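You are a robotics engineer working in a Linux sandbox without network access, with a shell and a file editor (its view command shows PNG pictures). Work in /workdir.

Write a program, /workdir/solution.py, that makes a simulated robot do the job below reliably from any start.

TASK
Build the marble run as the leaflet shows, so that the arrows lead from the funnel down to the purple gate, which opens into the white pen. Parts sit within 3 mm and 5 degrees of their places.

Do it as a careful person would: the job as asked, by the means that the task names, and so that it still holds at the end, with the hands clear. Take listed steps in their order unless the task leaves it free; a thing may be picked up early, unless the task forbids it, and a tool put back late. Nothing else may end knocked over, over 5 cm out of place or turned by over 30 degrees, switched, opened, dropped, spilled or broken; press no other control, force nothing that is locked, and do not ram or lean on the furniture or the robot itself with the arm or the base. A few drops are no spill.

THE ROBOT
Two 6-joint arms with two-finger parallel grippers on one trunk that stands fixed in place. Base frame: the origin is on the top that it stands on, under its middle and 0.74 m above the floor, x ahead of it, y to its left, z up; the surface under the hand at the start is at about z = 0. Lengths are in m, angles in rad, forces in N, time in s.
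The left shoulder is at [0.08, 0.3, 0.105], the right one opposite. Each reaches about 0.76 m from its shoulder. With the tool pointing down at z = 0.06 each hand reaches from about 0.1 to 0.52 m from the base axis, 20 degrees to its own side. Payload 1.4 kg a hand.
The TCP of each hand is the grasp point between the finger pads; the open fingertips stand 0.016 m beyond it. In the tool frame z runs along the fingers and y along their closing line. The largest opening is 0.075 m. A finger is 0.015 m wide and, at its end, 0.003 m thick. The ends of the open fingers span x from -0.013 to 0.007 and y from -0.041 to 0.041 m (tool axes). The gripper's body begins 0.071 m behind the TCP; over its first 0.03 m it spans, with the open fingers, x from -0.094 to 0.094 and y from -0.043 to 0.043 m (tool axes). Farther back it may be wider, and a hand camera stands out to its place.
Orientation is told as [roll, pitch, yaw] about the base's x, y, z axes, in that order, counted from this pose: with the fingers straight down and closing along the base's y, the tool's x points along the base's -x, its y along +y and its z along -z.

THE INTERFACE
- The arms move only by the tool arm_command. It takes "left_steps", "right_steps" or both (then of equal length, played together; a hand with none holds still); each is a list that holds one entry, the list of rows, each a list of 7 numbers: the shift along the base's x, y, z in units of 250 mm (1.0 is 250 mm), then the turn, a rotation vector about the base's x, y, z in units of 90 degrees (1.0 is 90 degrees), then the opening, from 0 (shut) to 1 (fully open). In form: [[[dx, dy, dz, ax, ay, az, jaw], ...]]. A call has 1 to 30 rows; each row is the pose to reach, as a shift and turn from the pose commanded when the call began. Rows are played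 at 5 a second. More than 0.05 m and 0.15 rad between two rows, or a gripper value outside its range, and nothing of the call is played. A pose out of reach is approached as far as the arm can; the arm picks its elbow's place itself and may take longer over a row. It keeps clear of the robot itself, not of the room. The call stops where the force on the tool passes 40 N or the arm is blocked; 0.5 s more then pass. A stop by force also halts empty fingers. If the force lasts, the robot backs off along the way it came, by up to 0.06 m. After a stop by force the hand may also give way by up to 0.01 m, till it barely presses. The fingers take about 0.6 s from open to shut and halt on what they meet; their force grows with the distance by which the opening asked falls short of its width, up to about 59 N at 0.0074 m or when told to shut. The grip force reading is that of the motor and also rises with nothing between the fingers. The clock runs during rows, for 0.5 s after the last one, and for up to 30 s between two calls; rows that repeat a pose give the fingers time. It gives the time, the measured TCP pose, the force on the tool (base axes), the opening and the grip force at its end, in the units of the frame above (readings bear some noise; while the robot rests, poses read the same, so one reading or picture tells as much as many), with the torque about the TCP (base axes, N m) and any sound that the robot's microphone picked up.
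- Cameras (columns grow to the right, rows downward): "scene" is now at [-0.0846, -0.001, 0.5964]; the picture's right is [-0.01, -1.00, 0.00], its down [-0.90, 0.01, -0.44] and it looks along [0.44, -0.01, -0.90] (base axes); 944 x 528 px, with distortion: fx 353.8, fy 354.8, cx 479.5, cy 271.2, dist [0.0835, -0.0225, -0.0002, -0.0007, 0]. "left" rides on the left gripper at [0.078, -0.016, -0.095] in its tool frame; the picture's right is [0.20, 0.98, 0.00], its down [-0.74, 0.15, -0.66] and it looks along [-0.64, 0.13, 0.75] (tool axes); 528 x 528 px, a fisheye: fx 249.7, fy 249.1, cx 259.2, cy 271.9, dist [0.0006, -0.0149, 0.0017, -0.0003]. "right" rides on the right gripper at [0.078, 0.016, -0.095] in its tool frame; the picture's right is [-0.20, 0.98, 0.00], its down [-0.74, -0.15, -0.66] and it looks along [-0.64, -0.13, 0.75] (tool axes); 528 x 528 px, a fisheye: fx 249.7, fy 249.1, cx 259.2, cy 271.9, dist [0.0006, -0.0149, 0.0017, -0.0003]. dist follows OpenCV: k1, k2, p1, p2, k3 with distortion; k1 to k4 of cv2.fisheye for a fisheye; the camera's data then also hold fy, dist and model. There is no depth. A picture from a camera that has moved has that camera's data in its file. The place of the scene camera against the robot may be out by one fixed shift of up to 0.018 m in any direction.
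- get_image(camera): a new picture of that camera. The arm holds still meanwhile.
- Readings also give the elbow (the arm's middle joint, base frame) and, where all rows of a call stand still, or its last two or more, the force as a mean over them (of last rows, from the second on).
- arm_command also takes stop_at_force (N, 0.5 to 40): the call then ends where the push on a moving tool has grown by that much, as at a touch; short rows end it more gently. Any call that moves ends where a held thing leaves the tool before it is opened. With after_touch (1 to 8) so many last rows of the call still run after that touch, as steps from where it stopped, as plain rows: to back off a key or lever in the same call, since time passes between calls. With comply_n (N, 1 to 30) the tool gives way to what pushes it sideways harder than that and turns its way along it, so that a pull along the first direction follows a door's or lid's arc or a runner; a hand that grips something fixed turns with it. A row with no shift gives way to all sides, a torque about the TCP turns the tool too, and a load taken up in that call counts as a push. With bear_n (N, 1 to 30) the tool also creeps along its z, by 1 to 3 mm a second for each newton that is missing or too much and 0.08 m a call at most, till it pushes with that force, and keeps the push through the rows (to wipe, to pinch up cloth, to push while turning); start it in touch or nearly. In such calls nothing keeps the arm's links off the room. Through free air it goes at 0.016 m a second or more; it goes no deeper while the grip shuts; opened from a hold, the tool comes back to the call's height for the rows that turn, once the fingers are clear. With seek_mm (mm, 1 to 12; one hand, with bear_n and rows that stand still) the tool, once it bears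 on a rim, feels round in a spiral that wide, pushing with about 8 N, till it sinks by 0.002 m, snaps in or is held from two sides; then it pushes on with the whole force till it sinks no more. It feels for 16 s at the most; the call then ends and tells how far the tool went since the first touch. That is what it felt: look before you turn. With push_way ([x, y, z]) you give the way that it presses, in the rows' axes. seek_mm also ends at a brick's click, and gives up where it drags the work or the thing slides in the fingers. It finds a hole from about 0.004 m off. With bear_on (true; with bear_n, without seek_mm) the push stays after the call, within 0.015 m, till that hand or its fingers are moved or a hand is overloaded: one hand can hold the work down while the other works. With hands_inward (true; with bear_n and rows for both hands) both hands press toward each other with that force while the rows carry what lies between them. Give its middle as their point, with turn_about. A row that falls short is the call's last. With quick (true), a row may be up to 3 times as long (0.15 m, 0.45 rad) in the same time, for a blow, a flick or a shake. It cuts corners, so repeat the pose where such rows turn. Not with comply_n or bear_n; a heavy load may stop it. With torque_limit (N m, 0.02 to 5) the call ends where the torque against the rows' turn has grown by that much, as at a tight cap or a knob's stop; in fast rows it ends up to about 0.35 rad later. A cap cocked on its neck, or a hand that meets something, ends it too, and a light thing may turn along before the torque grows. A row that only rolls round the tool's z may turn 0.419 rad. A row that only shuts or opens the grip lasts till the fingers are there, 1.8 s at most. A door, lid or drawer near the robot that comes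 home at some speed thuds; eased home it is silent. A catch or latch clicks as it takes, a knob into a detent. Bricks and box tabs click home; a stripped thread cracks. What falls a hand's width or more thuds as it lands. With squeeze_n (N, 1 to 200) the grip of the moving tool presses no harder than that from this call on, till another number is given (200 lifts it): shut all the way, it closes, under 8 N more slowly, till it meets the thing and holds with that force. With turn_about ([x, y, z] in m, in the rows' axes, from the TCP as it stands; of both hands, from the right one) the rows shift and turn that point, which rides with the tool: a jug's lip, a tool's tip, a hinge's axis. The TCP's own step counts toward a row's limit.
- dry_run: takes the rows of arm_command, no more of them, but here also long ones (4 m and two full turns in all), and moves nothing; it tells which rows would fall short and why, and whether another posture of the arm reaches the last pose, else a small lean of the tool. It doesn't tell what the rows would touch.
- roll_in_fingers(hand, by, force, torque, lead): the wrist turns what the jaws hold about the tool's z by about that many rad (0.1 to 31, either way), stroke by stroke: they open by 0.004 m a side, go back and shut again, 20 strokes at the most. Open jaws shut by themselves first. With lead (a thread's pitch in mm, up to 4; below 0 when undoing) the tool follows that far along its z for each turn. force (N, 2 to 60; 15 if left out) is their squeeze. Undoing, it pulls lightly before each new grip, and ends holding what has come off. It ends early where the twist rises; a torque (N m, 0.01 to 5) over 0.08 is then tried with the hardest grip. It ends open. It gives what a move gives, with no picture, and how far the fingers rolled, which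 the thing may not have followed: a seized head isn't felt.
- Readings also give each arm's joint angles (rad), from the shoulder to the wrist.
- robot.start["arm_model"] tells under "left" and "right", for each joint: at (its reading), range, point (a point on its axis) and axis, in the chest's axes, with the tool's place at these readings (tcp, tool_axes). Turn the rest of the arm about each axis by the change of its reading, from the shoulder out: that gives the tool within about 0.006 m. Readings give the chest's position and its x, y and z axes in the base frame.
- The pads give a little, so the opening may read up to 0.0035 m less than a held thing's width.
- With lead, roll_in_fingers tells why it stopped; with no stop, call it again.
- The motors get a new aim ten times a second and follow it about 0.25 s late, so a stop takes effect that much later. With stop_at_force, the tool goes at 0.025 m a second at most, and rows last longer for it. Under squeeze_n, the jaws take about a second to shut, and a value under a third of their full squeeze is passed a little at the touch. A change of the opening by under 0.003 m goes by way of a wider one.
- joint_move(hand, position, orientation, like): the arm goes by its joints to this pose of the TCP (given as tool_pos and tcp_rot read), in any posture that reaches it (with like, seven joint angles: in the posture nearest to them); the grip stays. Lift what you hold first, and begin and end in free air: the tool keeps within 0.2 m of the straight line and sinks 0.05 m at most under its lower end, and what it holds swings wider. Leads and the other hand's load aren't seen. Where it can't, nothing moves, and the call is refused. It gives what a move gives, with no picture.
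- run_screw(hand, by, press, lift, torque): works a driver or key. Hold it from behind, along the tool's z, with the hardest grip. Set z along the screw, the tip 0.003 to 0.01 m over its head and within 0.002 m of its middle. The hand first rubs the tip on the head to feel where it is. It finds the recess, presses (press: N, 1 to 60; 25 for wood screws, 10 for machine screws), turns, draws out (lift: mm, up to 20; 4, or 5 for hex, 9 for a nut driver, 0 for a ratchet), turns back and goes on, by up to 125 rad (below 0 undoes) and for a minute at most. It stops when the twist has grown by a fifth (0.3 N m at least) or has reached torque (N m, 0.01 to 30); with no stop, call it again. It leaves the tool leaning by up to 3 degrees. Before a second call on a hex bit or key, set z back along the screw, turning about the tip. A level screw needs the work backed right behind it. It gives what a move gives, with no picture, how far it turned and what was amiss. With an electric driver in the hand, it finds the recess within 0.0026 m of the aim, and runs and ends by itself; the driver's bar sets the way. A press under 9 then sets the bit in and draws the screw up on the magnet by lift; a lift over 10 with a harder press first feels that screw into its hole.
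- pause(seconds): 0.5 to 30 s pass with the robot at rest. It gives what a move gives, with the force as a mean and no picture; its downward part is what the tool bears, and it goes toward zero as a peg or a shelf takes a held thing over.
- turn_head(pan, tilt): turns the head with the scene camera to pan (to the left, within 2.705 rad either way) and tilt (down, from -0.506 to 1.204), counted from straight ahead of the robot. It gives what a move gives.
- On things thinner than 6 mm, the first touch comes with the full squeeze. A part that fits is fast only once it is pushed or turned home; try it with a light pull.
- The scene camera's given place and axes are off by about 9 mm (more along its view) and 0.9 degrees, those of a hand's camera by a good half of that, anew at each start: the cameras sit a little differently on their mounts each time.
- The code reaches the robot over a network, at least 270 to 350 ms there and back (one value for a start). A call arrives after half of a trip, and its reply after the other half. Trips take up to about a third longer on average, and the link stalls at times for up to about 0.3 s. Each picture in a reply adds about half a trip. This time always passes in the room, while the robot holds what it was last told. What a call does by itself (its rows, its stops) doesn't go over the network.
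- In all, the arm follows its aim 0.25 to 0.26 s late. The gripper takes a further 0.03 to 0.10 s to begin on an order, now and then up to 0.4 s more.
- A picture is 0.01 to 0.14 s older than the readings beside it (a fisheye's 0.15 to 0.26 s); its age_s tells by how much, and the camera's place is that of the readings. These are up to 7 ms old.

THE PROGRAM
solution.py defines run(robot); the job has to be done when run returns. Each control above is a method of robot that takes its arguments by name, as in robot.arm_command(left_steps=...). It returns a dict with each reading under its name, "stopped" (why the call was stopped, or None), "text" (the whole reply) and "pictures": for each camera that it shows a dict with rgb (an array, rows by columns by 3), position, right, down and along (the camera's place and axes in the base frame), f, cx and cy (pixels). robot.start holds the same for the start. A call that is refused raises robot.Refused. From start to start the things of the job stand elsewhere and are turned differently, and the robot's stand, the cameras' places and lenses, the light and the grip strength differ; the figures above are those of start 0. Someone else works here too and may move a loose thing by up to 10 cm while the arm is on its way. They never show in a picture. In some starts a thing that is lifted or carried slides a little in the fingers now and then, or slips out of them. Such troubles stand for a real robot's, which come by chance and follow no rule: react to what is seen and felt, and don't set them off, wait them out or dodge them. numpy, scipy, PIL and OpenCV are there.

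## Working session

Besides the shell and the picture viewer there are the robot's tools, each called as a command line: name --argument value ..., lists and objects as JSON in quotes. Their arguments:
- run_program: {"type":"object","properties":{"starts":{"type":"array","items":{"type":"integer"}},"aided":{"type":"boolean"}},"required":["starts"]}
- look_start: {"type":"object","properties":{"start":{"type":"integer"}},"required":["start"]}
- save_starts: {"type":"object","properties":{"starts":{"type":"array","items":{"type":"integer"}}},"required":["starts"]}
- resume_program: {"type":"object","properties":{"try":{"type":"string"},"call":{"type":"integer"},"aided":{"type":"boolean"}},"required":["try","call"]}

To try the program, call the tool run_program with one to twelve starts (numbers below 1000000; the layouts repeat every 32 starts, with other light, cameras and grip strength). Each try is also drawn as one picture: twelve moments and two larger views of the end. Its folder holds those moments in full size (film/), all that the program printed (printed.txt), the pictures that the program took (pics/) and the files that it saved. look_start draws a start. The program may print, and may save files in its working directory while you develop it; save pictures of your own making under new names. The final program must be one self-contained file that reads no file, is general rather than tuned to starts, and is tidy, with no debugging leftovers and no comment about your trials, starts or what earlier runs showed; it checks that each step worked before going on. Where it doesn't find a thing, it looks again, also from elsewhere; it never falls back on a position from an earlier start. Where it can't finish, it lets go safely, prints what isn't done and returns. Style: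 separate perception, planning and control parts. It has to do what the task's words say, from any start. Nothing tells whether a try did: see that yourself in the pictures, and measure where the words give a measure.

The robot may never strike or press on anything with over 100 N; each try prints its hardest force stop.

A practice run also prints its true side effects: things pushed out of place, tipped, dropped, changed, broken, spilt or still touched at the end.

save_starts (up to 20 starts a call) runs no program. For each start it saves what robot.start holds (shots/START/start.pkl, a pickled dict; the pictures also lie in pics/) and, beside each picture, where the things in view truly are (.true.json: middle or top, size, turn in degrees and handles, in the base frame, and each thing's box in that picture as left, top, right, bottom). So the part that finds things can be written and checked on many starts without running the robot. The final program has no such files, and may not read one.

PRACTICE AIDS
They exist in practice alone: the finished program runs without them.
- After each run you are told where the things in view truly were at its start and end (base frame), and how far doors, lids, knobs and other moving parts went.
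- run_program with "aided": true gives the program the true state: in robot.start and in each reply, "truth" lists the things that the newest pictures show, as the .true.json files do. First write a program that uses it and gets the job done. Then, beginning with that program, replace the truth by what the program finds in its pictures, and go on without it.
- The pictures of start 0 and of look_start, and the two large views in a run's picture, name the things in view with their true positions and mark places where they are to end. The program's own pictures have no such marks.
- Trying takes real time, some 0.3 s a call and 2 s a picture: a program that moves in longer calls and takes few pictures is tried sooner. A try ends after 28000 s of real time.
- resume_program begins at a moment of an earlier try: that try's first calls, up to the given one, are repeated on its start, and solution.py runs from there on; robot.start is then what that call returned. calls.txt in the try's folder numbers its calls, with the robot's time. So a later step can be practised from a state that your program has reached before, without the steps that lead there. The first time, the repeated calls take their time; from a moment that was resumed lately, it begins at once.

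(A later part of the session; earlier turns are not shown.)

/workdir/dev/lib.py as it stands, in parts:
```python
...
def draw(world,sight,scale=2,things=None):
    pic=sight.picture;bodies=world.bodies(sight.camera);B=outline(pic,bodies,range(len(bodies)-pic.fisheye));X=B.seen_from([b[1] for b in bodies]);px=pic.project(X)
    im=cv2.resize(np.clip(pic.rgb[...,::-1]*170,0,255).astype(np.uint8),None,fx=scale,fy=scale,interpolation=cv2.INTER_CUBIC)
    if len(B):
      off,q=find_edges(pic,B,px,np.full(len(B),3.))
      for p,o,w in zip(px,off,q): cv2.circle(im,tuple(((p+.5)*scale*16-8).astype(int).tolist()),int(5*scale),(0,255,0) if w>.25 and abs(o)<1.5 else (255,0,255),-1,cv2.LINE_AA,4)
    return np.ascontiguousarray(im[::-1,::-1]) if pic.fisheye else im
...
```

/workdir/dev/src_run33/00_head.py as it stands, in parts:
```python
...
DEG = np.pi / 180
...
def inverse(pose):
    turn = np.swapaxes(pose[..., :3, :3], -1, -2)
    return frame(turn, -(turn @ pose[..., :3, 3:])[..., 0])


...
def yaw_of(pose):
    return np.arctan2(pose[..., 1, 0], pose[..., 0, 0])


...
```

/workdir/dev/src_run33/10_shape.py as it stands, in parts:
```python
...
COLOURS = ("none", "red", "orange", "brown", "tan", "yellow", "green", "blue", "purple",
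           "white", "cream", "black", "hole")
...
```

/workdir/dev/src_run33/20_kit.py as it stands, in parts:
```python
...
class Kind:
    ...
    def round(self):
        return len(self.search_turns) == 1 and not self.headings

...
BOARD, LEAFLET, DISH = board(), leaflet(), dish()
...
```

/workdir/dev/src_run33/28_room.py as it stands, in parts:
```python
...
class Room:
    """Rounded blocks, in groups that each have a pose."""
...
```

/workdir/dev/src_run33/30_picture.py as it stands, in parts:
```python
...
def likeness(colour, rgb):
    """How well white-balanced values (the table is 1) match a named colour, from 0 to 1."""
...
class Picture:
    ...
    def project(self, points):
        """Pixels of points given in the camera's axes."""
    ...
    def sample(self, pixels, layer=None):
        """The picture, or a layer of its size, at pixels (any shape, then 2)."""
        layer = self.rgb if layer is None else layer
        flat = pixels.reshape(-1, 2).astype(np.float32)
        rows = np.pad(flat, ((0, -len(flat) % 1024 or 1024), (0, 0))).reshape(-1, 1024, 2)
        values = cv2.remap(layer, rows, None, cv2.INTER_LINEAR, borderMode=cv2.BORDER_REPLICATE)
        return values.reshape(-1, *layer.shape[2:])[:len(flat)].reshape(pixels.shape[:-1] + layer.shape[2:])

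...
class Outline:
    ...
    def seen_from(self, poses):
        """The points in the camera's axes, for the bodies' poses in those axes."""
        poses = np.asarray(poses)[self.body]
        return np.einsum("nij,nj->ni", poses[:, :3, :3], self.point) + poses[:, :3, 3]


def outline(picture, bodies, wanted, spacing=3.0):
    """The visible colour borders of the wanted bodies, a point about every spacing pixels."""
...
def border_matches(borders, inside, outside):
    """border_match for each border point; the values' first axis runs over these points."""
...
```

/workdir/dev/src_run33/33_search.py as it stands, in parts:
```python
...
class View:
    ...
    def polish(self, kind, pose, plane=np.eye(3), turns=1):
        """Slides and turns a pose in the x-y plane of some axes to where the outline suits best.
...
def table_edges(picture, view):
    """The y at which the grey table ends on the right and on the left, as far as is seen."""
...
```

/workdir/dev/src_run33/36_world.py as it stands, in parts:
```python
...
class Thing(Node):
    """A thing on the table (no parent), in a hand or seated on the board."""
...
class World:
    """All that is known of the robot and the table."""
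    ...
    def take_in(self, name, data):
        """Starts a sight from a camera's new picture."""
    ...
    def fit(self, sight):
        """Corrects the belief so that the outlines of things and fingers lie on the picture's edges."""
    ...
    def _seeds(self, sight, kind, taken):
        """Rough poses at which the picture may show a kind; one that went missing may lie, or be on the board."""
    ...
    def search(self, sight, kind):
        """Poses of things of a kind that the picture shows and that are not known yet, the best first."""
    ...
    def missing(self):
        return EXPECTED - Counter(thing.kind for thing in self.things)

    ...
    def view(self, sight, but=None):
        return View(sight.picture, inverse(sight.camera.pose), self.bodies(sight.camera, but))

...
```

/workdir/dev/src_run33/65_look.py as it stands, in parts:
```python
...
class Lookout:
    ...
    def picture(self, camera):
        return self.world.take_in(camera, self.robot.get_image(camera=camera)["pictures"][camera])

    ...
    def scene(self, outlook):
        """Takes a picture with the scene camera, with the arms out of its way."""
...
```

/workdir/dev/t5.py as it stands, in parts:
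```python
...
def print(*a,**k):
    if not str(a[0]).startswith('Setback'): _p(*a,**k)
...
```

View /workdir/runs/033_start192/pics/010_scene.png

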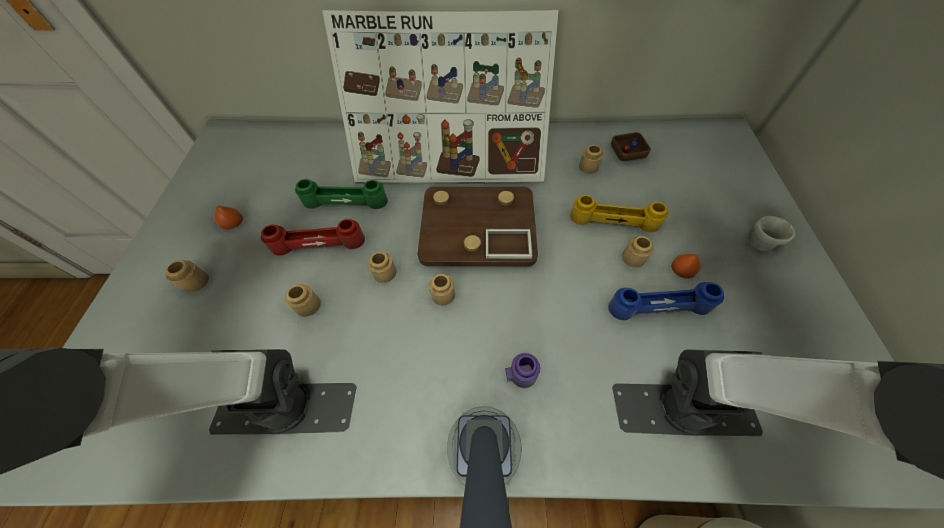

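```bash
cd /workdir/dev; cat > t_192.py <<'EOF'
from lib import *
from PIL import Image
def load(path):
    d=json.load(open(path+'.json'));d['rgb']=np.array(Image.open(path+'.png').convert('RGB'));return d
start=pickle.load(open('/workdir/shots/192/start.pkl','rb'))
w=World(start)
s=w.take_in('scene',load('/workdir/runs/033_start192/pics/010_scene'))
print('white',w.whites)
w.table_y=table_edges(s.picture,inverse(s.camera.pose));print(w.table_y)
p=s.picture
for name,px in (('board',(450,220)),('board',(480,215)),('peg',(441,198)),('peg',(506,198)),('peg',(472,243)),('tube',(443,297)),('tube',(383,273)),('yellow',(620,222)),('roof',(686,266))):
    rgb=p.rgb[px[1]-1:px[1]+2,px[0]-1:px[0]+2].mean((0,1))
    print(name,rgb,cv2.cvtColor(rgb.reshape(1,1,3),cv2.COLOR_RGB2HSV).ravel(),{c:round(float(likeness(c,rgb[None])[0]),2) for c in ('brown','tan','yellow','orange')})
seeds=w._seeds(s,BOARD,Room());print(len(seeds))
v=w.view(s)
for sd in seeds: 
    sc,pose,_=v.polish(BOARD,sd);print(sd[:3,3],yaw_of(sd)/DEG,sc)
n=len(w.things)
for kind,count in w.missing().items():
    for pose in w.search(s,kind)[:count]:
        w.things.append(Thing(w.belief,kind,pose,s.camera))
w.fit(s)
for t in w.things: print(t.kind.name,t.pose[:3,3],s.support.get(t),s.shown.get(t))
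cv2.imwrite('/workdir/v/a.jpg',draw(w,s))
EOF
python3 t_192.py
```

```text
white {'scene': array([134.  , 140.51, 126.42], dtype=float32)}
(np.float64(-0.6759999999999997), np.float64(0.6960000000000015))
board [0.55 0.37 0.25] [23.31  0.55  0.55] {'brown': 1.0, 'tan': 0.0, 'yellow': 0.0, 'orange': 0.26}
board [0.51 0.34 0.24] [23.12  0.54  0.51] {'brown': 1.0, 'tan': 0.0, 'yellow': 0.0, 'orange': 0.16}
peg [1.09 0.89 0.59] [35.73  0.46  1.09] {'brown': 0.0, 'tan': 1.0, 'yellow': 0.04, 'orange': 0.0}
peg [1.09 0.89 0.59] [35.46  0.46  1.09] {'brown': 0.0, 'tan': 1.0, 'yellow': 0.03, 'orange': 0.0}
peg [1.17 0.94 0.65] [34.49  0.45  1.17] {'brown': 0.0, 'tan': 1.0, 'yellow': 0.0, 'orange': 0.0}
tube [0.86 0.7  0.48] [34.47  0.45  0.86] {'brown': 0.0, 'tan': 1.0, 'yellow': 0.0, 'orange': 0.0}
tube [0.85 0.69 0.47] [33.89  0.46  0.85] {'brown': 0.0, 'tan': 1.0, 'yellow': 0.0, 'orange': 0.0}
yellow [0.49 0.39 0.18] [40.73  0.63  0.49] {'brown': 0.0, 'tan': 0.09, 'yellow': 1.0, 'orange': 0.0}
roof [0.94 0.45 0.25] [17.67  0.73  0.94] {'brown': 0.27, 'tan': 0.0, 'yellow': 0.0, 'orange': 1.0}
16
[0.42 0.01 0.  ] -91.99999999999999 0.4366833509508954
[0.46 0.   0.  ] 32.0 0.21287203458098644
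[0.45 0.04 0.  ] 148.0 0.21994762455214995
[ 0.52 -0.    0.  ] -32.00000000000001 0.21883357861736524
[0.51 0.02 0.  ] -156.0 0.1562976711486054
[ 0.42 -0.04  0.  ] 88.0 0.26945374784240034
[ 0.55 -0.04  0.  ] -59.99999999999999 0.20262012463500245
[0.54 0.03 0.  ] 96.0 0.15022897283025882
[0.43 0.09 0.  ] 92.0 0.22310555909692886
[ 0.39 -0.04  0.  ] -152.0 0.13363787220373524
[ 0.57 -0.08  0.  ] 119.99999999999999 0.15400534776724145
[0.57 0.06 0.  ] 116.00000000000001 0.22112948283112305
[0.4  0.06 0.  ] -36.000000000000014 0.12312035796809188
[ 0.58 -0.02  0.  ] 59.99999999999999 0.19334814437720005
[ 0.4  -0.07  0.  ] -36.000000000000014 0.13547655559154925
[ 0.6 -0.   0. ] 24.0 0.14791270454729372
leaflet [ 0.44  0.11 -0.  ] 0.0 0
dish [ 0.63 -0.35  0.  ] 0.0 0
red chute [ 0.36  0.32 -0.  ] 0.8834586466165414 133
green chute [0.47 0.29 0.  ] 0.8571428571428571 98
blue chute [ 0.22 -0.31 -0.  ] 0.9594594594594594 74
yellow chute [ 0.42 -0.27  0.  ] 0.8395522388059702 134
gate [ 0.1  -0.07  0.  ] 0.9662640270639639 61
tube [0.22 0.31 0.  ] 0.8500816626474261 64
tube [ 0.58 -0.24  0.  ] 0.886753950936672 52
tube [0.29 0.19 0.  ] 0.8 60
tube [0.27 0.52 0.  ] 0.0 0
tube [ 0.24  0.07 -0.  ] 0.9762573256379082 56
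tube [ 0.32 -0.29  0.  ] 0.9327771845791075 60
roof [ 0.3  -0.38  0.  ] 1.0 16
roof [0.41 0.51 0.  ] 0.0 0
funnel [ 0.36 -0.54  0.  ] 0.0 0
```

```bash
cd /workdir/dev; ls -d /workdir/runs/* | wc -l; cat > t_first2.py <<'EOF'
"""first survey picture of each run, from pics/ only"""
from lib import *
from PIL import Image
def load(path):
    d=json.load(open(path+'.json'));d['rgb']=np.array(Image.open(path+'.png').convert('RGB'));return d
START=pickle.load(open('/workdir/shots/192/start.pkl','rb'))
def first(run):
    P=sorted(glob.glob(f'{run}/pics/*scene.png'))
    for p in P[1:]:
        d=load(p[:-4])
        if abs(d['along'][1])<.02 and abs(d['along'][2]+.8414)<.01: return d
def fresh(d):
    w=World(START)
    w.screened=lambda camera,points: np.zeros(len(points),bool)
    s=w.take_in('scene',d);w.table_y=table_edges(s.picture,inverse(s.camera.pose));return w,s
def runs():
    seen={}
    for r in sorted(glob.glob('/workdir/runs/0*_start*')):
        if len(glob.glob(r+'/pics/*scene.png'))>1: seen[int(r.split('start')[1])]=r
    return [seen[k] for k in sorted(seen)]
if __name__=='__main__':
  for run in runs():
    d=first(run)
    if d is None: continue
    w,s=fresh(d);v=w.view(s)
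    T=sorted(((v.polish(BOARD,sd)) for sd in w._seeds(s,BOARD,Room())[:5]),key=lambda t:-t[0])
    sc,pose,_=T[0]
    body=(BOARD.shape,v.base@pose);B=outline(s.picture,[body],[0]);px=s.picture.project(B.seen_from([body[1]]))
    i,o=s.picture.sample(px-1.3*B.normal),s.picture.sample(px+1.3*B.normal);m=border_matches(B,i,o)
    parts={f'{COLOURS[a]}/{COLOURS[b]}':(int(((B.inner==a)&(B.outer==b)).sum()),round(float(m[(B.inner==a)&(B.outer==b)].mean()),2)) for a,b in sorted(set(zip(B.inner,B.outer)))}
    w.things.append(Thing(w.belief,BOARD,pose,s.camera));w.fit(s)
    print(run[-12:],'%.2f next %.2f support %.2f'%(sc,T[1][0],s.support[w.things[0]]),w.whites['scene'].round(),parts,flush=True)
EOF
timeout 550 python3 t_first2.py
```

```text
107
s/016_start0 0.86 next 0.28 support 0.90 [169. 174. 159.] {'brown/none': (133, 0.96), 'brown/tan': (6, 0.6), 'brown/white': (16, 0.71), 'tan/brown': (57, 0.69), 'white/brown': (91, 0.7)}
s/027_start1 0.60 next 0.29 support 0.86 [131. 133. 119.] {'brown/none': (145, 0.61), 'brown/tan': (5, 0.22), 'brown/white': (8, 0.0), 'tan/brown': (51, 0.59), 'white/brown': (89, 0.47)}
s/027_start2 0.72 next 0.31 support 0.79 [144. 151. 133.] {'brown/none': (156, 0.73), 'brown/tan': (8, 0.67), 'tan/brown': (58, 0.75), 'white/none': (1, 1.0), 'white/brown': (92, 0.49)}
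s/016_start3 0.89 next 0.41 support 0.89 [174. 185. 174.] {'brown/none': (128, 0.99), 'brown/tan': (5, 0.25), 'brown/white': (16, 0.7), 'tan/brown': (63, 0.74), 'white/none': (16, 1.0), 'white/brown': (67, 0.84)}
s/019_start4 0.78 next 0.30 support 0.82 [150. 156. 142.] {'brown/none': (169, 0.89), 'brown/tan': (7, 0.73), 'brown/white': (9, 0.11), 'tan/brown': (60, 0.66), 'white/brown': (111, 0.62)}
s/023_start5 0.64 next 0.33 support 0.93 [165. 172. 163.] {'brown/none': (198, 0.65), 'brown/tan': (6, 0.67), 'brown/white': (32, 0.4), 'tan/brown': (71, 0.72), 'white/brown': (97, 0.66)}
s/016_start6 0.96 next 0.38 support 0.90 [159. 159. 148.] {'brown/none': (164, 0.99), 'brown/tan': (5, 0.94), 'tan/brown': (71, 0.92), 'white/brown': (119, 0.98)}
s/023_start7 0.94 next 0.39 support 0.91 [203. 201. 178.] {'brown/none': (127, 0.99), 'brown/tan': (7, 0.64), 'tan/brown': (52, 0.87), 'white/brown': (89, 0.96)}
s/019_start8 0.50 next 0.28 support 0.88 [155. 155. 141.] {'brown/none': (147, 0.48), 'brown/tan': (7, 0.28), 'brown/white': (16, 0.79), 'tan/brown': (64, 0.44), 'white/brown': (97, 0.48)}
s/019_start9 0.56 next 0.30 support 0.88 [120. 121. 108.] {'brown/none': (121, 0.54), 'brown/tan': (4, 0.28), 'brown/white': (2, 0.0), 'tan/brown': (59, 0.56), 'white/none': (16, 1.0), 'white/brown': (75, 0.17)}
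/024_start10 0.85 next 0.39 support 0.92 [186. 184. 163.] {'brown/none': (127, 0.99), 'brown/tan': (7, 0.48), 'brown/white': (13, 0.45), 'tan/brown': (51, 0.71), 'white/brown': (91, 0.77)}
/024_start11 0.82 next 0.37 support 0.87 [125. 136. 125.] {'brown/none': (143, 0.89), 'brown/tan': (6, 0.57), 'tan/brown': (49, 0.55), 'white/brown': (78, 0.52)}
/024_start13 0.96 next 0.39 support 0.90 [177. 188. 175.] {'brown/none': (138, 0.99), 'brown/tan': (5, 0.74), 'brown/white': (16, 1.0), 'tan/brown': (61, 0.87), 'white/brown': (93, 0.86)}
/007_start14 0.93 next 0.41 support 0.91 [197. 203. 184.] {'brown/none': (146, 0.99), 'brown/tan': (6, 0.85), 'brown/white': (26, 0.89), 'tan/brown': (66, 0.82), 'white/brown': (84, 0.76)}
/019_start15 0.82 next 0.39 support 0.84 [156. 153. 138.] {'brown/none': (169, 0.87), 'brown/tan': (9, 0.67), 'brown/white': (1, 0.35), 'tan/brown': (72, 0.76), 'white/brown': (118, 0.74)}
/024_start20 0.77 next 0.34 support 0.88 [132. 136. 119.] {'brown/none': (170, 0.86), 'brown/tan': (7, 0.43), 'tan/brown': (61, 0.6), 'white/none': (14, 1.0), 'white/brown': (73, 0.4)}
/019_start23 0.91 next 0.44 support 0.92 [179. 186. 176.] {'brown/none': (157, 1.0), 'brown/tan': (6, 0.54), 'brown/white': (5, 0.98), 'tan/brown': (66, 0.72), 'white/brown': (109, 0.88)}
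/024_start24 0.73 next 0.33 support 0.90 [190. 206. 201.] {'brown/none': (204, 0.81), 'brown/tan': (6, 0.5), 'tan/brown': (77, 0.55), 'white/none': (19, 1.0), 'white/brown': (93, 0.88)}
/024_start25 0.78 next 0.32 support 0.86 [155. 154. 133.] {'brown/none': (168, 0.85), 'brown/tan': (7, 0.34), 'tan/brown': (70, 0.67), 'white/brown': (118, 0.58)}
/026_start26 0.93 next 0.37 support 0.92 [154. 165. 159.] {'brown/none': (161, 0.95), 'brown/tan': (3, 0.95), 'tan/brown': (57, 0.87), 'white/brown': (96, 0.76)}
/026_start27 0.50 next 0.30 support 0.90 [158. 166. 154.] {'brown/none': (152, 0.45), 'brown/tan': (8, 0.86), 'brown/white': (26, 0.42), 'tan/brown': (65, 0.59), 'white/brown': (89, 0.24)}
/026_start28 0.67 next 0.35 support 0.78 [142. 152. 148.] {'brown/none': (165, 0.69), 'brown/tan': (6, 0.97), 'tan/brown': (71, 0.62), 'white/brown': (123, 0.7)}
/026_start29 0.81 next 0.36 support 0.92 [190. 190. 174.] {'brown/none': (190, 0.86), 'brown/tan': (8, 0.75), 'tan/brown': (66, 0.68), 'white/brown': (122, 0.71)}
/007_start30 0.97 next 0.43 support 0.92 [145. 142. 130.] {'brown/none': (139, 1.0), 'brown/tan': (3, 1.0), 'brown/white': (14, 0.93), 'tan/brown': (61, 0.91), 'white/brown': (105, 0.89)}
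/027_start31 0.95 next 0.33 support 0.93 [168. 176. 167.] {'brown/none': (161, 1.0), 'brown/tan': (9, 0.84), 'brown/white': (20, 0.85), 'tan/brown': (65, 0.88), 'white/brown': (101, 0.92)}
/028_start33 0.84 next 0.36 support 0.71 [163. 163. 146.] {'brown/none': (151, 0.92), 'brown/tan': (8, 0.61), 'tan/brown': (53, 0.72), 'white/brown': (95, 0.6)}
/028_start34 0.55 next 0.25 support 0.80 [155. 157. 136.] {'brown/none': (176, 0.6), 'brown/tan': (7, 0.29), 'brown/white': (1, 0.0), 'tan/brown': (66, 0.49), 'white/none': (1, 1.0), 'white/brown': (103, 0.27)}
/025_start44 0.63 next 0.24 support 0.84 [178. 180. 160.] {'brown/none': (129, 0.65), 'brown/tan': (5, 0.7), 'tan/brown': (56, 0.56), 'white/none': (1, 1.0), 'white/brown': (86, 0.6)}
/025_start46 0.55 next 0.27 support 0.91 [147. 147. 135.] {'brown/none': (170, 0.51), 'brown/tan': (9, 0.4), 'brown/white': (30, 0.96), 'tan/brown': (75, 0.52), 'white/brown': (97, 0.57)}
/025_start48 0.77 next 0.33 support 0.84 [147. 148. 127.] {'brown/none': (150, 0.83), 'brown/tan': (5, 0.54), 'tan/brown': (61, 0.62), 'white/none': (15, 1.0), 'white/brown': (75, 0.63)}
/025_start49 0.85 next 0.32 support 0.91 [158. 152. 132.] {'brown/none': (145, 0.93), 'brown/tan': (5, 0.33), 'tan/brown': (54, 0.67), 'white/brown': (85, 0.72)}
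/025_start50 0.91 next 0.38 support 0.92 [176. 169. 147.] {'brown/none': (154, 0.99), 'brown/tan': (5, 0.61), 'brown/white': (14, 0.36), 'tan/brown': (65, 0.84), 'white/brown': (106, 0.9)}
/025_start51 0.84 next 0.26 support 0.93 [136. 148. 138.] {'brown/none': (156, 0.96), 'brown/tan': (3, 0.0), 'tan/brown': (71, 0.64), 'white/brown': (114, 0.55)}
/025_start53 0.57 next 0.32 support 0.92 [158. 162. 149.] {'brown/none': (214, 0.54), 'brown/tan': (10, 0.5), 'tan/brown': (76, 0.7), 'white/brown': (137, 0.7)}
/025_start54 0.60 next 0.28 support 0.87 [174. 171. 152.] {'brown/none': (216, 0.62), 'brown/tan': (8, 0.39), 'brown/white': (23, 0.88), 'tan/brown': (79, 0.48), 'white/brown': (121, 0.41)}
/028_start63 0.94 next 0.39 support 0.93 [167. 177. 169.] {'brown/none': (163, 1.0), 'brown/tan': (7, 0.77), 'brown/white': (20, 0.89), 'tan/brown': (69, 0.86), 'white/brown': (104, 0.74)}
029_start100 0.72 next 0.41 support 0.69 [170. 169. 159.] {'brown/none': (151, 0.77), 'brown/tan': (5, 0.4), 'tan/brown': (52, 0.62), 'white/brown': (94, 0.51)}
029_start101 0.91 next 0.42 support 0.93 [173. 171. 157.] {'brown/none': (204, 0.99), 'brown/tan': (13, 0.73), 'brown/white': (32, 0.67), 'tan/brown': (72, 0.83), 'white/brown': (114, 0.64)}
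029_start102 0.80 next 0.33 support 0.88 [144. 156. 142.] {'brown/none': (154, 0.84), 'brown/tan': (4, 0.81), 'tan/brown': (70, 0.72), 'white/brown': (114, 0.74)}
029_start103 0.90 next 0.39 support 0.90 [150. 152. 135.] {'brown/none': (125, 0.97), 'brown/tan': (7, 0.55), 'tan/brown': (52, 0.79), 'white/brown': (91, 0.75)}
029_start104 0.89 next 0.34 support 0.90 [145. 152. 135.] {'brown/none': (141, 0.99), 'brown/tan': (6, 0.67), 'brown/white': (13, 0.97), 'tan/brown': (60, 0.7), 'white/brown': (97, 0.7)}
029_start105 0.91 next 0.39 support 0.92 [159. 165. 151.] {'brown/none': (124, 0.93), 'brown/tan': (6, 0.45), 'tan/brown': (59, 0.88), 'white/none': (14, 1.0), 'white/brown': (76, 0.87)}
030_start128 0.77 next 0.34 support 0.89 [161. 161. 143.] {'brown/none': (148, 0.75), 'brown/tan': (5, 0.94), 'tan/brown': (62, 0.85), 'white/brown': (111, 0.84)}
030_start129 0.60 next 0.30 support 0.90 [124. 144. 142.] {'brown/none': (137, 0.61), 'brown/tan': (4, 0.5), 'tan/brown': (50, 0.62), 'white/brown': (87, 0.56)}
030_start130 0.78 next 0.34 support 0.80 [166. 168. 152.] {'brown/none': (163, 0.78), 'brown/tan': (5, 0.44), 'tan/brown': (64, 0.74), 'white/none': (3, 1.0), 'white/brown': (93, 0.55)}
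030_start131 0.81 next 0.32 support 0.91 [196. 189. 161.] {'brown/none': (110, 0.97), 'brown/tan': (6, 0.63), 'brown/white': (14, 0.45), 'tan/brown': (57, 0.63), 'white/none': (16, 1.0), 'white/brown': (62, 0.72)}
031_start138 0.89 next 0.40 support 0.92 [143. 146. 132.] {'brown/none': (141, 0.94), 'brown/tan': (6, 0.73), 'brown/white': (13, 0.56), 'tan/brown': (61, 0.83), 'white/brown': (115, 0.91)}
031_start139 0.79 next 0.34 support 0.80 [143. 139. 121.] {'brown/none': (124, 0.9), 'brown/tan': (2, 0.5), 'brown/white': (1, 0.01), 'tan/brown': (56, 0.58), 'white/brown': (86, 0.65)}
031_start140 0.46 next 0.21 support 0.82 [148. 154. 133.] {'brown/none': (149, 0.51), 'brown/tan': (8, 0.25), 'tan/brown': (68, 0.43), 'white/none': (1, 1.0), 'white/brown': (102, 0.2)}
031_start141 0.90 next 0.32 support 0.90 [174. 175. 156.] {'brown/none': (162, 0.96), 'brown/tan': (8, 0.51), 'brown/white': (17, 1.0), 'tan/brown': (66, 0.76), 'white/brown': (109, 0.74)}
031_start142 0.62 next 0.30 support 0.92 [178. 170. 146.] {'brown/none': (126, 0.57), 'brown/tan': (6, 0.5), 'brown/white': (23, 0.84), 'tan/brown': (55, 0.65), 'white/brown': (84, 0.44)}
031_start143 0.77 next 0.37 support 0.90 [143. 147. 134.] {'brown/none': (154, 0.79), 'brown/tan': (6, 0.38), 'tan/brown': (61, 0.67), 'white/brown': (106, 0.44)}
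031_start144 0.85 next 0.35 support 0.85 [166. 171. 155.] {'brown/none': (149, 0.89), 'brown/tan': (8, 0.72), 'tan/brown': (58, 0.8), 'white/none': (15, 1.0), 'white/brown': (77, 0.67)}
031_start145 0.92 next 0.36 support 0.92 [171. 170. 154.] {'brown/none': (150, 0.99), 'brown/tan': (5, 0.88), 'tan/brown': (53, 0.77), 'white/brown': (90, 0.93)}
031_start146 0.80 next 0.35 support 0.93 [140. 149. 135.] {'brown/none': (118, 0.83), 'brown/tan': (4, 1.0), 'brown/white': (11, 0.77), 'tan/brown': (59, 0.73), 'white/brown': (98, 0.7)}
031_start147 0.94 next 0.37 support 0.89 [153. 166. 159.] {'brown/none': (116, 1.0), 'brown/tan': (6, 0.87), 'tan/brown': (58, 0.83), 'white/brown': (98, 0.94)}
031_start148 0.82 next 0.34 support 0.84 [122. 127. 113.] {'brown/none': (166, 0.93), 'brown/tan': (3, 0.45), 'tan/brown': (58, 0.6), 'white/none': (13, 1.0), 'white/brown': (70, 0.53)}
032_start149 0.77 next 0.33 support 0.92 [115. 122. 114.] {'brown/none': (148, 0.8), 'brown/tan': (6, 0.43), 'brown/white': (21, 0.98), 'tan/brown': (69, 0.66), 'white/brown': (104, 0.51)}
032_start150 0.71 next 0.29 support 0.91 [146. 152. 135.] {'brown/none': (197, 0.75), 'brown/tan': (8, 0.32), 'brown/white': (23, 0.82), 'tan/brown': (71, 0.57), 'white/brown': (108, 0.5)}
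032_start151 0.63 next 0.36 support 0.91 [148. 150. 137.] {'brown/none': (157, 0.71), 'brown/tan': (5, 0.32), 'brown/white': (14, 0.67), 'tan/brown': (67, 0.51), 'white/brown': (102, 0.52)}
032_start152 0.57 next 0.25 support 0.88 [157. 155. 135.] {'brown/none': (195, 0.59), 'brown/tan': (7, 0.57), 'tan/brown': (69, 0.5), 'white/none': (19, 1.0), 'white/brown': (90, 0.69)}
032_start153 0.93 next 0.31 support 0.86 [142. 149. 140.] {'brown/none': (148, 1.0), 'brown/tan': (5, 0.69), 'tan/brown': (63, 0.8), 'white/brown': (107, 0.9)}
032_start154 0.83 next 0.37 support 0.87 [157. 174. 167.] {'brown/none': (147, 0.81), 'brown/tan': (4, 0.74), 'tan/brown': (63, 0.86), 'white/brown': (98, 0.73)}
032_start155 0.79 next 0.35 support 0.90 [155. 159. 145.] {'brown/none': (127, 0.9), 'brown/tan': (9, 0.53), 'brown/white': (24, 0.64), 'tan/brown': (55, 0.62), 'white/brown': (85, 0.55)}
032_start156 0.84 next 0.45 support 0.90 [160. 167. 155.] {'brown/none': (133, 0.92), 'brown/tan': (6, 0.36), 'tan/brown': (55, 0.69), 'white/brown': (99, 0.67)}
032_start157 0.47 next 0.22 support 0.89 [151. 162. 150.] {'brown/none': (214, 0.54), 'brown/tan': (9, 0.44), 'tan/brown': (76, 0.29), 'white/brown': (138, 0.3)}
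032_start158 0.70 next 0.41 support 0.93 [150. 154. 141.] {'brown/none': (132, 0.7), 'brown/tan': (6, 0.67), 'brown/white': (11, 0.9), 'tan/brown': (53, 0.59), 'white/brown': (108, 0.7)}
032_start159 0.93 next 0.38 support 0.92 [207. 212. 190.] {'brown/none': (122, 0.96), 'brown/tan': (2, 0.82), 'brown/white': (15, 0.8), 'tan/brown': (55, 0.91), 'white/brown': (76, 0.95)}
033_start188 0.88 next 0.38 support 0.91 [145. 154. 144.] {'brown/none': (149, 0.89), 'brown/tan': (7, 0.73), 'brown/white': (13, 0.95), 'tan/brown': (63, 0.85), 'white/brown': (103, 0.89)}
033_start192 0.44 next 0.22 support 0.91 [134. 141. 126.] {'brown/none': (134, 0.47), 'brown/tan': (7, 0.71), 'brown/white': (14, 0.04), 'tan/brown': (55, 0.29), 'white/brown': (100, 0.15)}
033_start225 0.78 next 0.32 support 0.88 [137. 137. 118.] {'brown/none': (141, 0.87), 'brown/tan': (3, 0.67), 'tan/brown': (51, 0.51), 'white/brown': (86, 0.64)}
033_start258 0.66 next 0.35 support 0.84 [184. 182. 166.] {'brown/none': (191, 0.63), 'brown/tan': (10, 0.92), 'brown/white': (1, 0.0), 'tan/brown': (71, 0.78), 'white/none': (4, 1.0), 'white/brown': (109, 0.68)}
033_start291 0.45 next 0.29 support 0.91 [164. 158. 139.] {'brown/none': (141, 0.51), 'brown/tan': (7, 0.29), 'brown/white': (18, 0.26), 'tan/brown': (73, 0.44), 'white/none': (18, 1.0), 'white/brown': (72, 0.21)}
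033_start324 0.90 next 0.40 support 0.83 [138. 140. 126.] {'brown/none': (190, 0.98), 'brown/tan': (3, 0.44), 'brown/white': (10, 1.0), 'tan/brown': (70, 0.7), 'white/brown': (119, 0.82)}
033_start357 0.70 next 0.38 support 0.93 [199. 204. 208.] {'brown/none': (191, 0.69), 'brown/tan': (9, 0.97), 'brown/white': (30, 0.33), 'tan/brown': (68, 0.82), 'white/brown': (109, 0.56)}
033_start390 0.83 next 0.31 support 0.88 [155. 150. 124.] {'brown/none': (123, 0.88), 'brown/tan': (7, 0.57), 'tan/brown': (51, 0.68), 'white/brown': (92, 0.6)}
033_start423 0.95 next 0.43 support 0.90 [145. 143. 132.] {'brown/none': (145, 1.0), 'brown/tan': (4, 0.89), 'tan/brown': (62, 0.86), 'white/brown': (110, 0.97)}
033_start456 0.84 next 0.36 support 0.91 [152. 152. 134.] {'brown/none': (125, 0.95), 'brown/tan': (8, 0.55), 'brown/white': (11, 0.95), 'tan/brown': (51, 0.63), 'white/brown': (80, 0.73)}
033_start489 0.88 next 0.35 support 0.91 [165. 176. 168.] {'brown/none': (112, 0.86), 'brown/tan': (5, 0.96), 'tan/brown': (56, 0.93), 'white/none': (15, 1.0), 'white/brown': (66, 0.88)}
033_start522 0.81 next 0.39 support 0.91 [169. 182. 172.] {'brown/none': (110, 0.77), 'brown/tan': (6, 0.62), 'brown/white': (14, 0.83), 'tan/brown': (54, 0.85), 'white/brown': (90, 0.94)}
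```

View /workdir/v/a.jpg

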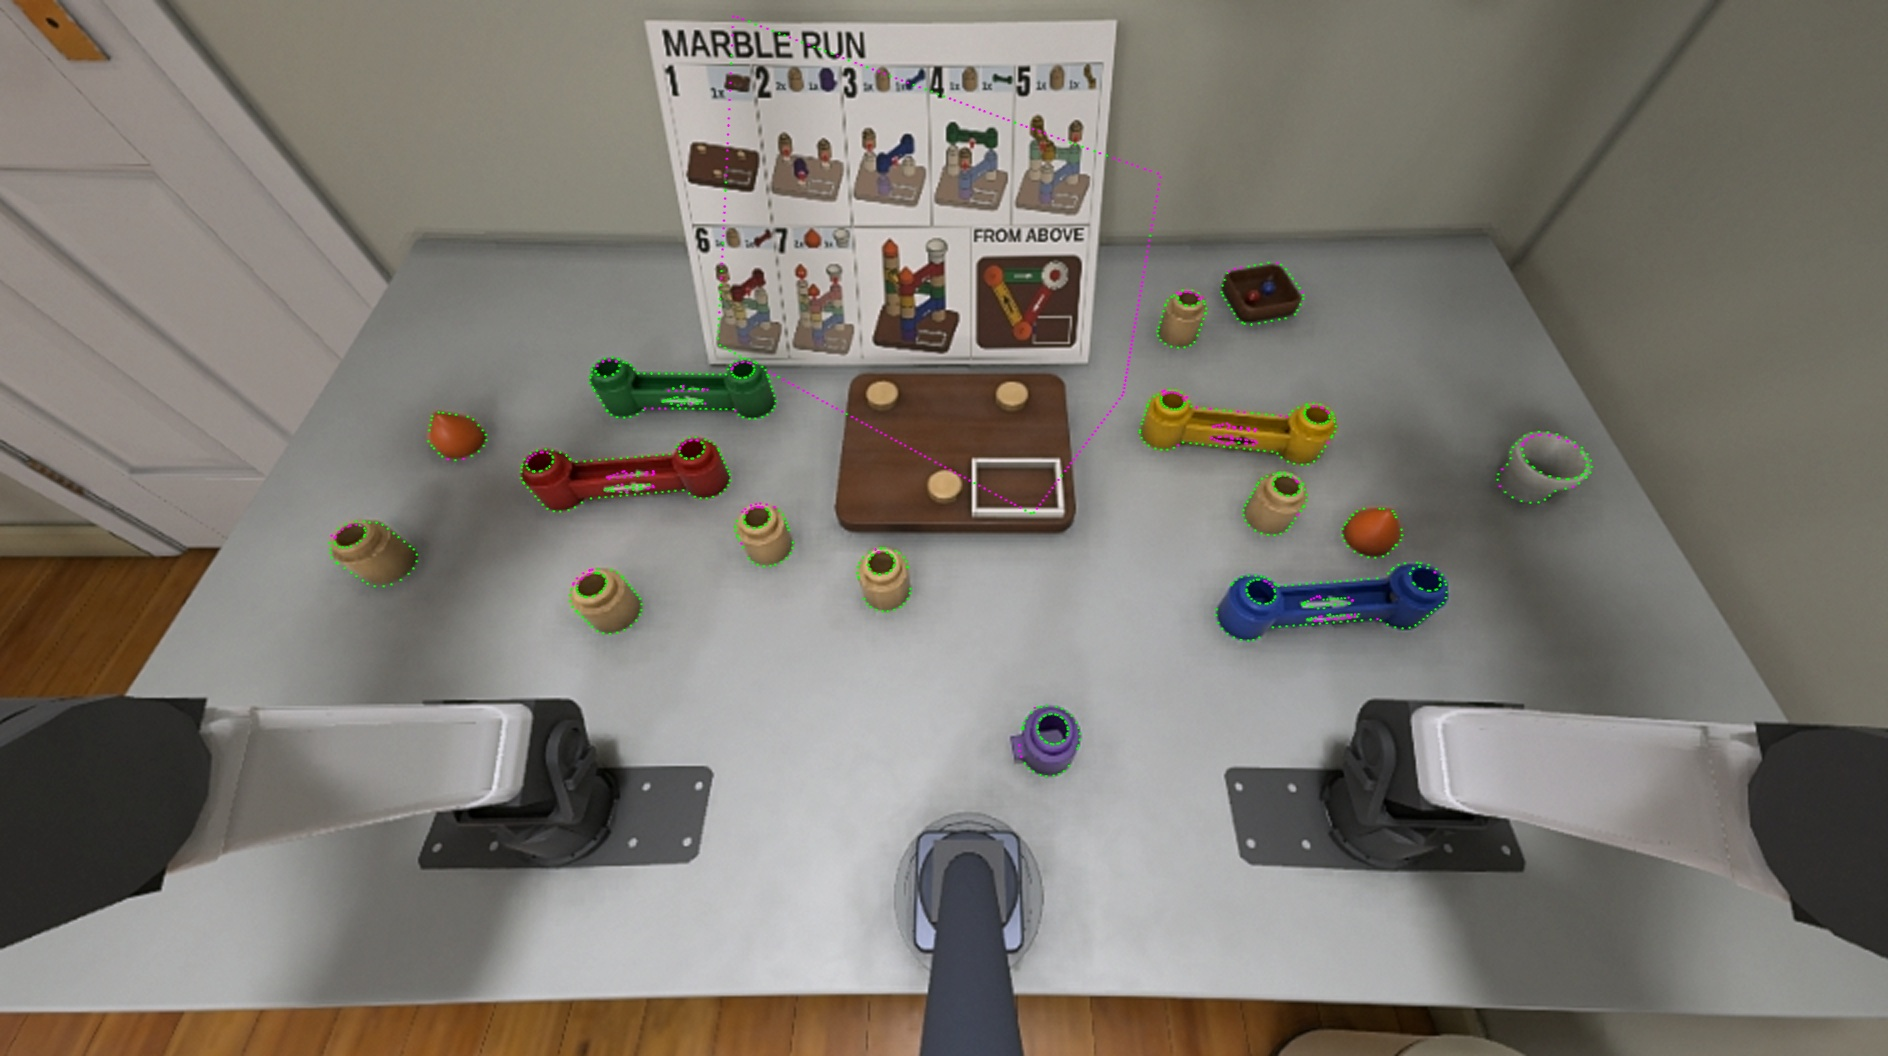

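```bash
cd /workdir/dev; cat lay.py; python3 - <<'EOF'
import json
for n in (192,0):
  for t in (lambda j: j if isinstance(j,list) else j.get('things',j))(json.load(open(f'/workdir/shots/{n}/pics/000_scene.true.json'))):
    if 'leaflet' in t['name'] or 'board' in t['name'] or 'dish' in t['name']: print(n,t)
EOF
sed -n 1,60p src/20_kit.py; cat src/28_room.py
```

```text
import json,numpy as np
def truth(s):
    out={}
    for c in('scene','left','right'):
        t=json.load(open(f'/workdir/shots/{s}/pics/000_{c}.true.json'));t=t['things'] if isinstance(t,dict) else t
        for a in t: out[(a['name'],tuple(a['centre']))]=a
    return list(out.values())
if __name__=='__main__':
  from collections import Counter
  print(Counter(a['name'] for s in range(32) for a in truth(s)))
  for a in truth(5):
    if 'dish' in a['name'] or 'leaflet' in a['name']: print(a)
  def pts(a):
    c=np.array(a['centre'][:2]);y=np.radians(a['yaw']);u=np.array([np.cos(y),np.sin(y)]);v=np.array([-u[1],u[0]])
    if 'chute' in a['name']: return np.array([np.r_[c+u*t,.022 if abs(t)>.06 else .014] for t in np.linspace(-.0675,.0675,9)])
    if 'board' in a['name']: return np.array([np.r_[c+u*t+v*w,.019] for t in np.linspace(-.096,.096,15) for w in np.linspace(-.078,.078,13)])
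    if 'leaflet' in a['name']: return np.array([np.r_[c+u*t-v*a['size'][1]/2,0] for t in np.linspace(-.21,.21,41)])
    return np.array([np.r_[c,max(a['size'][:2])/2]])
  gaps={}
  for s in range(32):
    T=[a for a in truth(s) if a['name']!='marble' and 'yaw' in a]
    for i,a in enumerate(T):
        for b in T[:i]:
            A,B=pts(a),pts(b);g=(np.linalg.norm(A[:,None,:2]-B[:,:2],axis=-1)-A[:,2:]-B[:,2]).min()
            k=tuple(sorted(next((w for w in('dish','leaflet','board') if w in n['name']),'part') for n in(a,b)));gaps.setdefault(k,[]).append(round(g*1e3))
  for k,v in gaps.items(): print(k,sorted(v)[:14])
192 {'name': 'marble run board', 'centre': [0.409, 0.011, 0.016], 'size': [0.23, 0.195, 0.032], 'yaw': -90.0, 'tilt': 0, 'foot_top_z': [0.0, 0.032], 'box': [422, 151, 545, 235]}
0 {'name': 'marble run board', 'centre': [0.409, 0.011, 0.016], 'size': [0.23, 0.195, 0.032], 'yaw': -90.0, 'tilt': 0, 'foot_top_z': [0.0, 0.032], 'box': [403, 143, 524, 226]}
# ======================================================================================
# Models: the kit and the leaflet's design (sizes in mm)
# ======================================================================================

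STOREY = 38 * MM
SPIGOT = 11 * MM
SPIGOT_WIDTH, TUBE_WIDTH = 33 * MM, 44 * MM
BOARD_TOP = 20 * MM
FIRST_FOOT = 21 * MM
PEGS = {"A": (-77.5, 58.45), "B": (57.5, 58.45), "C": (-10.0, -58.45)}
LEAFLET_LEAN = 27 * DEG

# The leaflet's steps, one storey each. A chute's arrow runs from its first peg to its second;
# the gate's spout points along the board's x, into the pen.
DESIGN = (
    (("gate", "C"), ("tube", "A"), ("tube", "B")),
    (("blue chute", "BC"), ("tube", "A")),
    (("green chute", "AB"), ("tube", "C")),
    (("yellow chute", "CA"), ("tube", "B")),
    (("red chute", "BC"), ("tube", "A")),
    (("roof", "A"), ("roof", "C"), ("funnel", "B")),
)


@dataclass(eq=False)
class Kind:
    """A sort of thing, with its origin in the middle of its foot."""
    name: str
    shape: Shape
    blocks: list           # room taken: x, y, half length, half width, corner radius, z0, z1
    probes: dict           # colour: points that show it from any side
    search_turns: np.ndarray = field(default_factory=lambda: np.zeros(1))
    headings: tuple = ()   # turns that only a detail (arrow, spout) tells apart
    sockets: tuple = (0,)  # their places along x
    grip_width: float = TUBE_WIDTH
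    grip_height: float = 24 * MM
    top_grip_width: float = SPIGOT_WIDTH
    top_grip_floor: float = 39.3 * MM  # how far down the fingertips go in a grasp at the very top
    fallen_leans: tuple = (90 * DEG, 180 * DEG)
    righting_lean: float = 27 * DEG  # let go at this lean, it surely tips back on to its foot

    @property
    def colour(self):
        return COLOURS[self.shape.colours[0]]

    @property
    def core(self):
        """Points well inside it."""
        return MM * np.array([(x + u * (half_x + 0.6 * radius), y + v * (half_y + 0.6 * radius), (z0 + z1) / 2)
                              for x, y, half_x, half_y, radius, z0, z1 in self.blocks
                              for u, v in ((0, 0), (-1, 0), (1, 0), (0, -1), (0, 1))])

    @property
    def round(self):
        return len(self.search_turns) == 1 and not self.headings

    def middle(self, pose):
        return carry(pose, self.shape.middle[None])[0]

    def lies(self, pose):
# ======================================================================================
# Models: the room that things take
# ======================================================================================

class Room:
    """Rounded blocks, in groups that each have a pose."""
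    HORIZON = 60 * MM  # wider gaps are not told apart

    def __init__(self, groups=()):
        self.groups = []
        for blocks, pose in groups:
            self.add(blocks, pose)

    def add(self, blocks, pose=np.eye(4)):
        blocks = MM * np.array(blocks, float)
        x, y, half_x, half_y, radius, z0, z1 = blocks.T
        low = (x - half_x - radius).min(), (y - half_y - radius).min(), z0.min()
        high = (x + half_x + radius).max(), (y + half_y + radius).max(), z1.max()
        corners = carry(pose, np.array(list(itertools.product(*zip(low, high)))))
        self.groups.append((blocks, inverse(pose), corners.min(0), corners.max(0)))

    def gaps(self, centres, radii=0.0):
        """The gap between each ball (..., 3) and the nearest block; negative where they overlap."""
        points, radii = centres.reshape(-1, 3), np.broadcast_to(radii, centres.shape[:-1]).ravel()
        gaps = np.full(len(points), self.HORIZON)
        reach = radii + self.HORIZON
        for blocks, view, low, high in self.groups:
            near = np.flatnonzero((points[:, 1] + reach > low[1]) & (points[:, 1] - reach < high[1]))
            near = near[((points[near] + reach[near, None] > low) & (points[near] - reach[near, None] < high)).all(1)]
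            x, y, z = carry(view, points[near]).T
            for middle_x, middle_y, half_x, half_y, radius, z0, z1 in blocks if len(near) else ():
                out_x, out_y = np.abs(x - middle_x) - half_x, np.abs(y - middle_y) - half_y
                level = outside(out_x, out_y) - radius
                gaps[near] = np.minimum(gaps[near], outside(level, np.maximum(z0 - z, z - z1)) - radii[near])
        return gaps.reshape(centres.shape[:-1])

    def holds(self, kind, pose):
        """Whether a thing at that pose would lie well inside what is here already."""
        return self.gaps(carry(pose, kind.core)).min() < 0


def outside(first, second):
    """Signed distance from a corner, given the signed distances from its two faces."""
    return np.hypot(np.maximum(first, 0), np.maximum(second, 0)) + np.minimum(np.maximum(first, second), 0)
```

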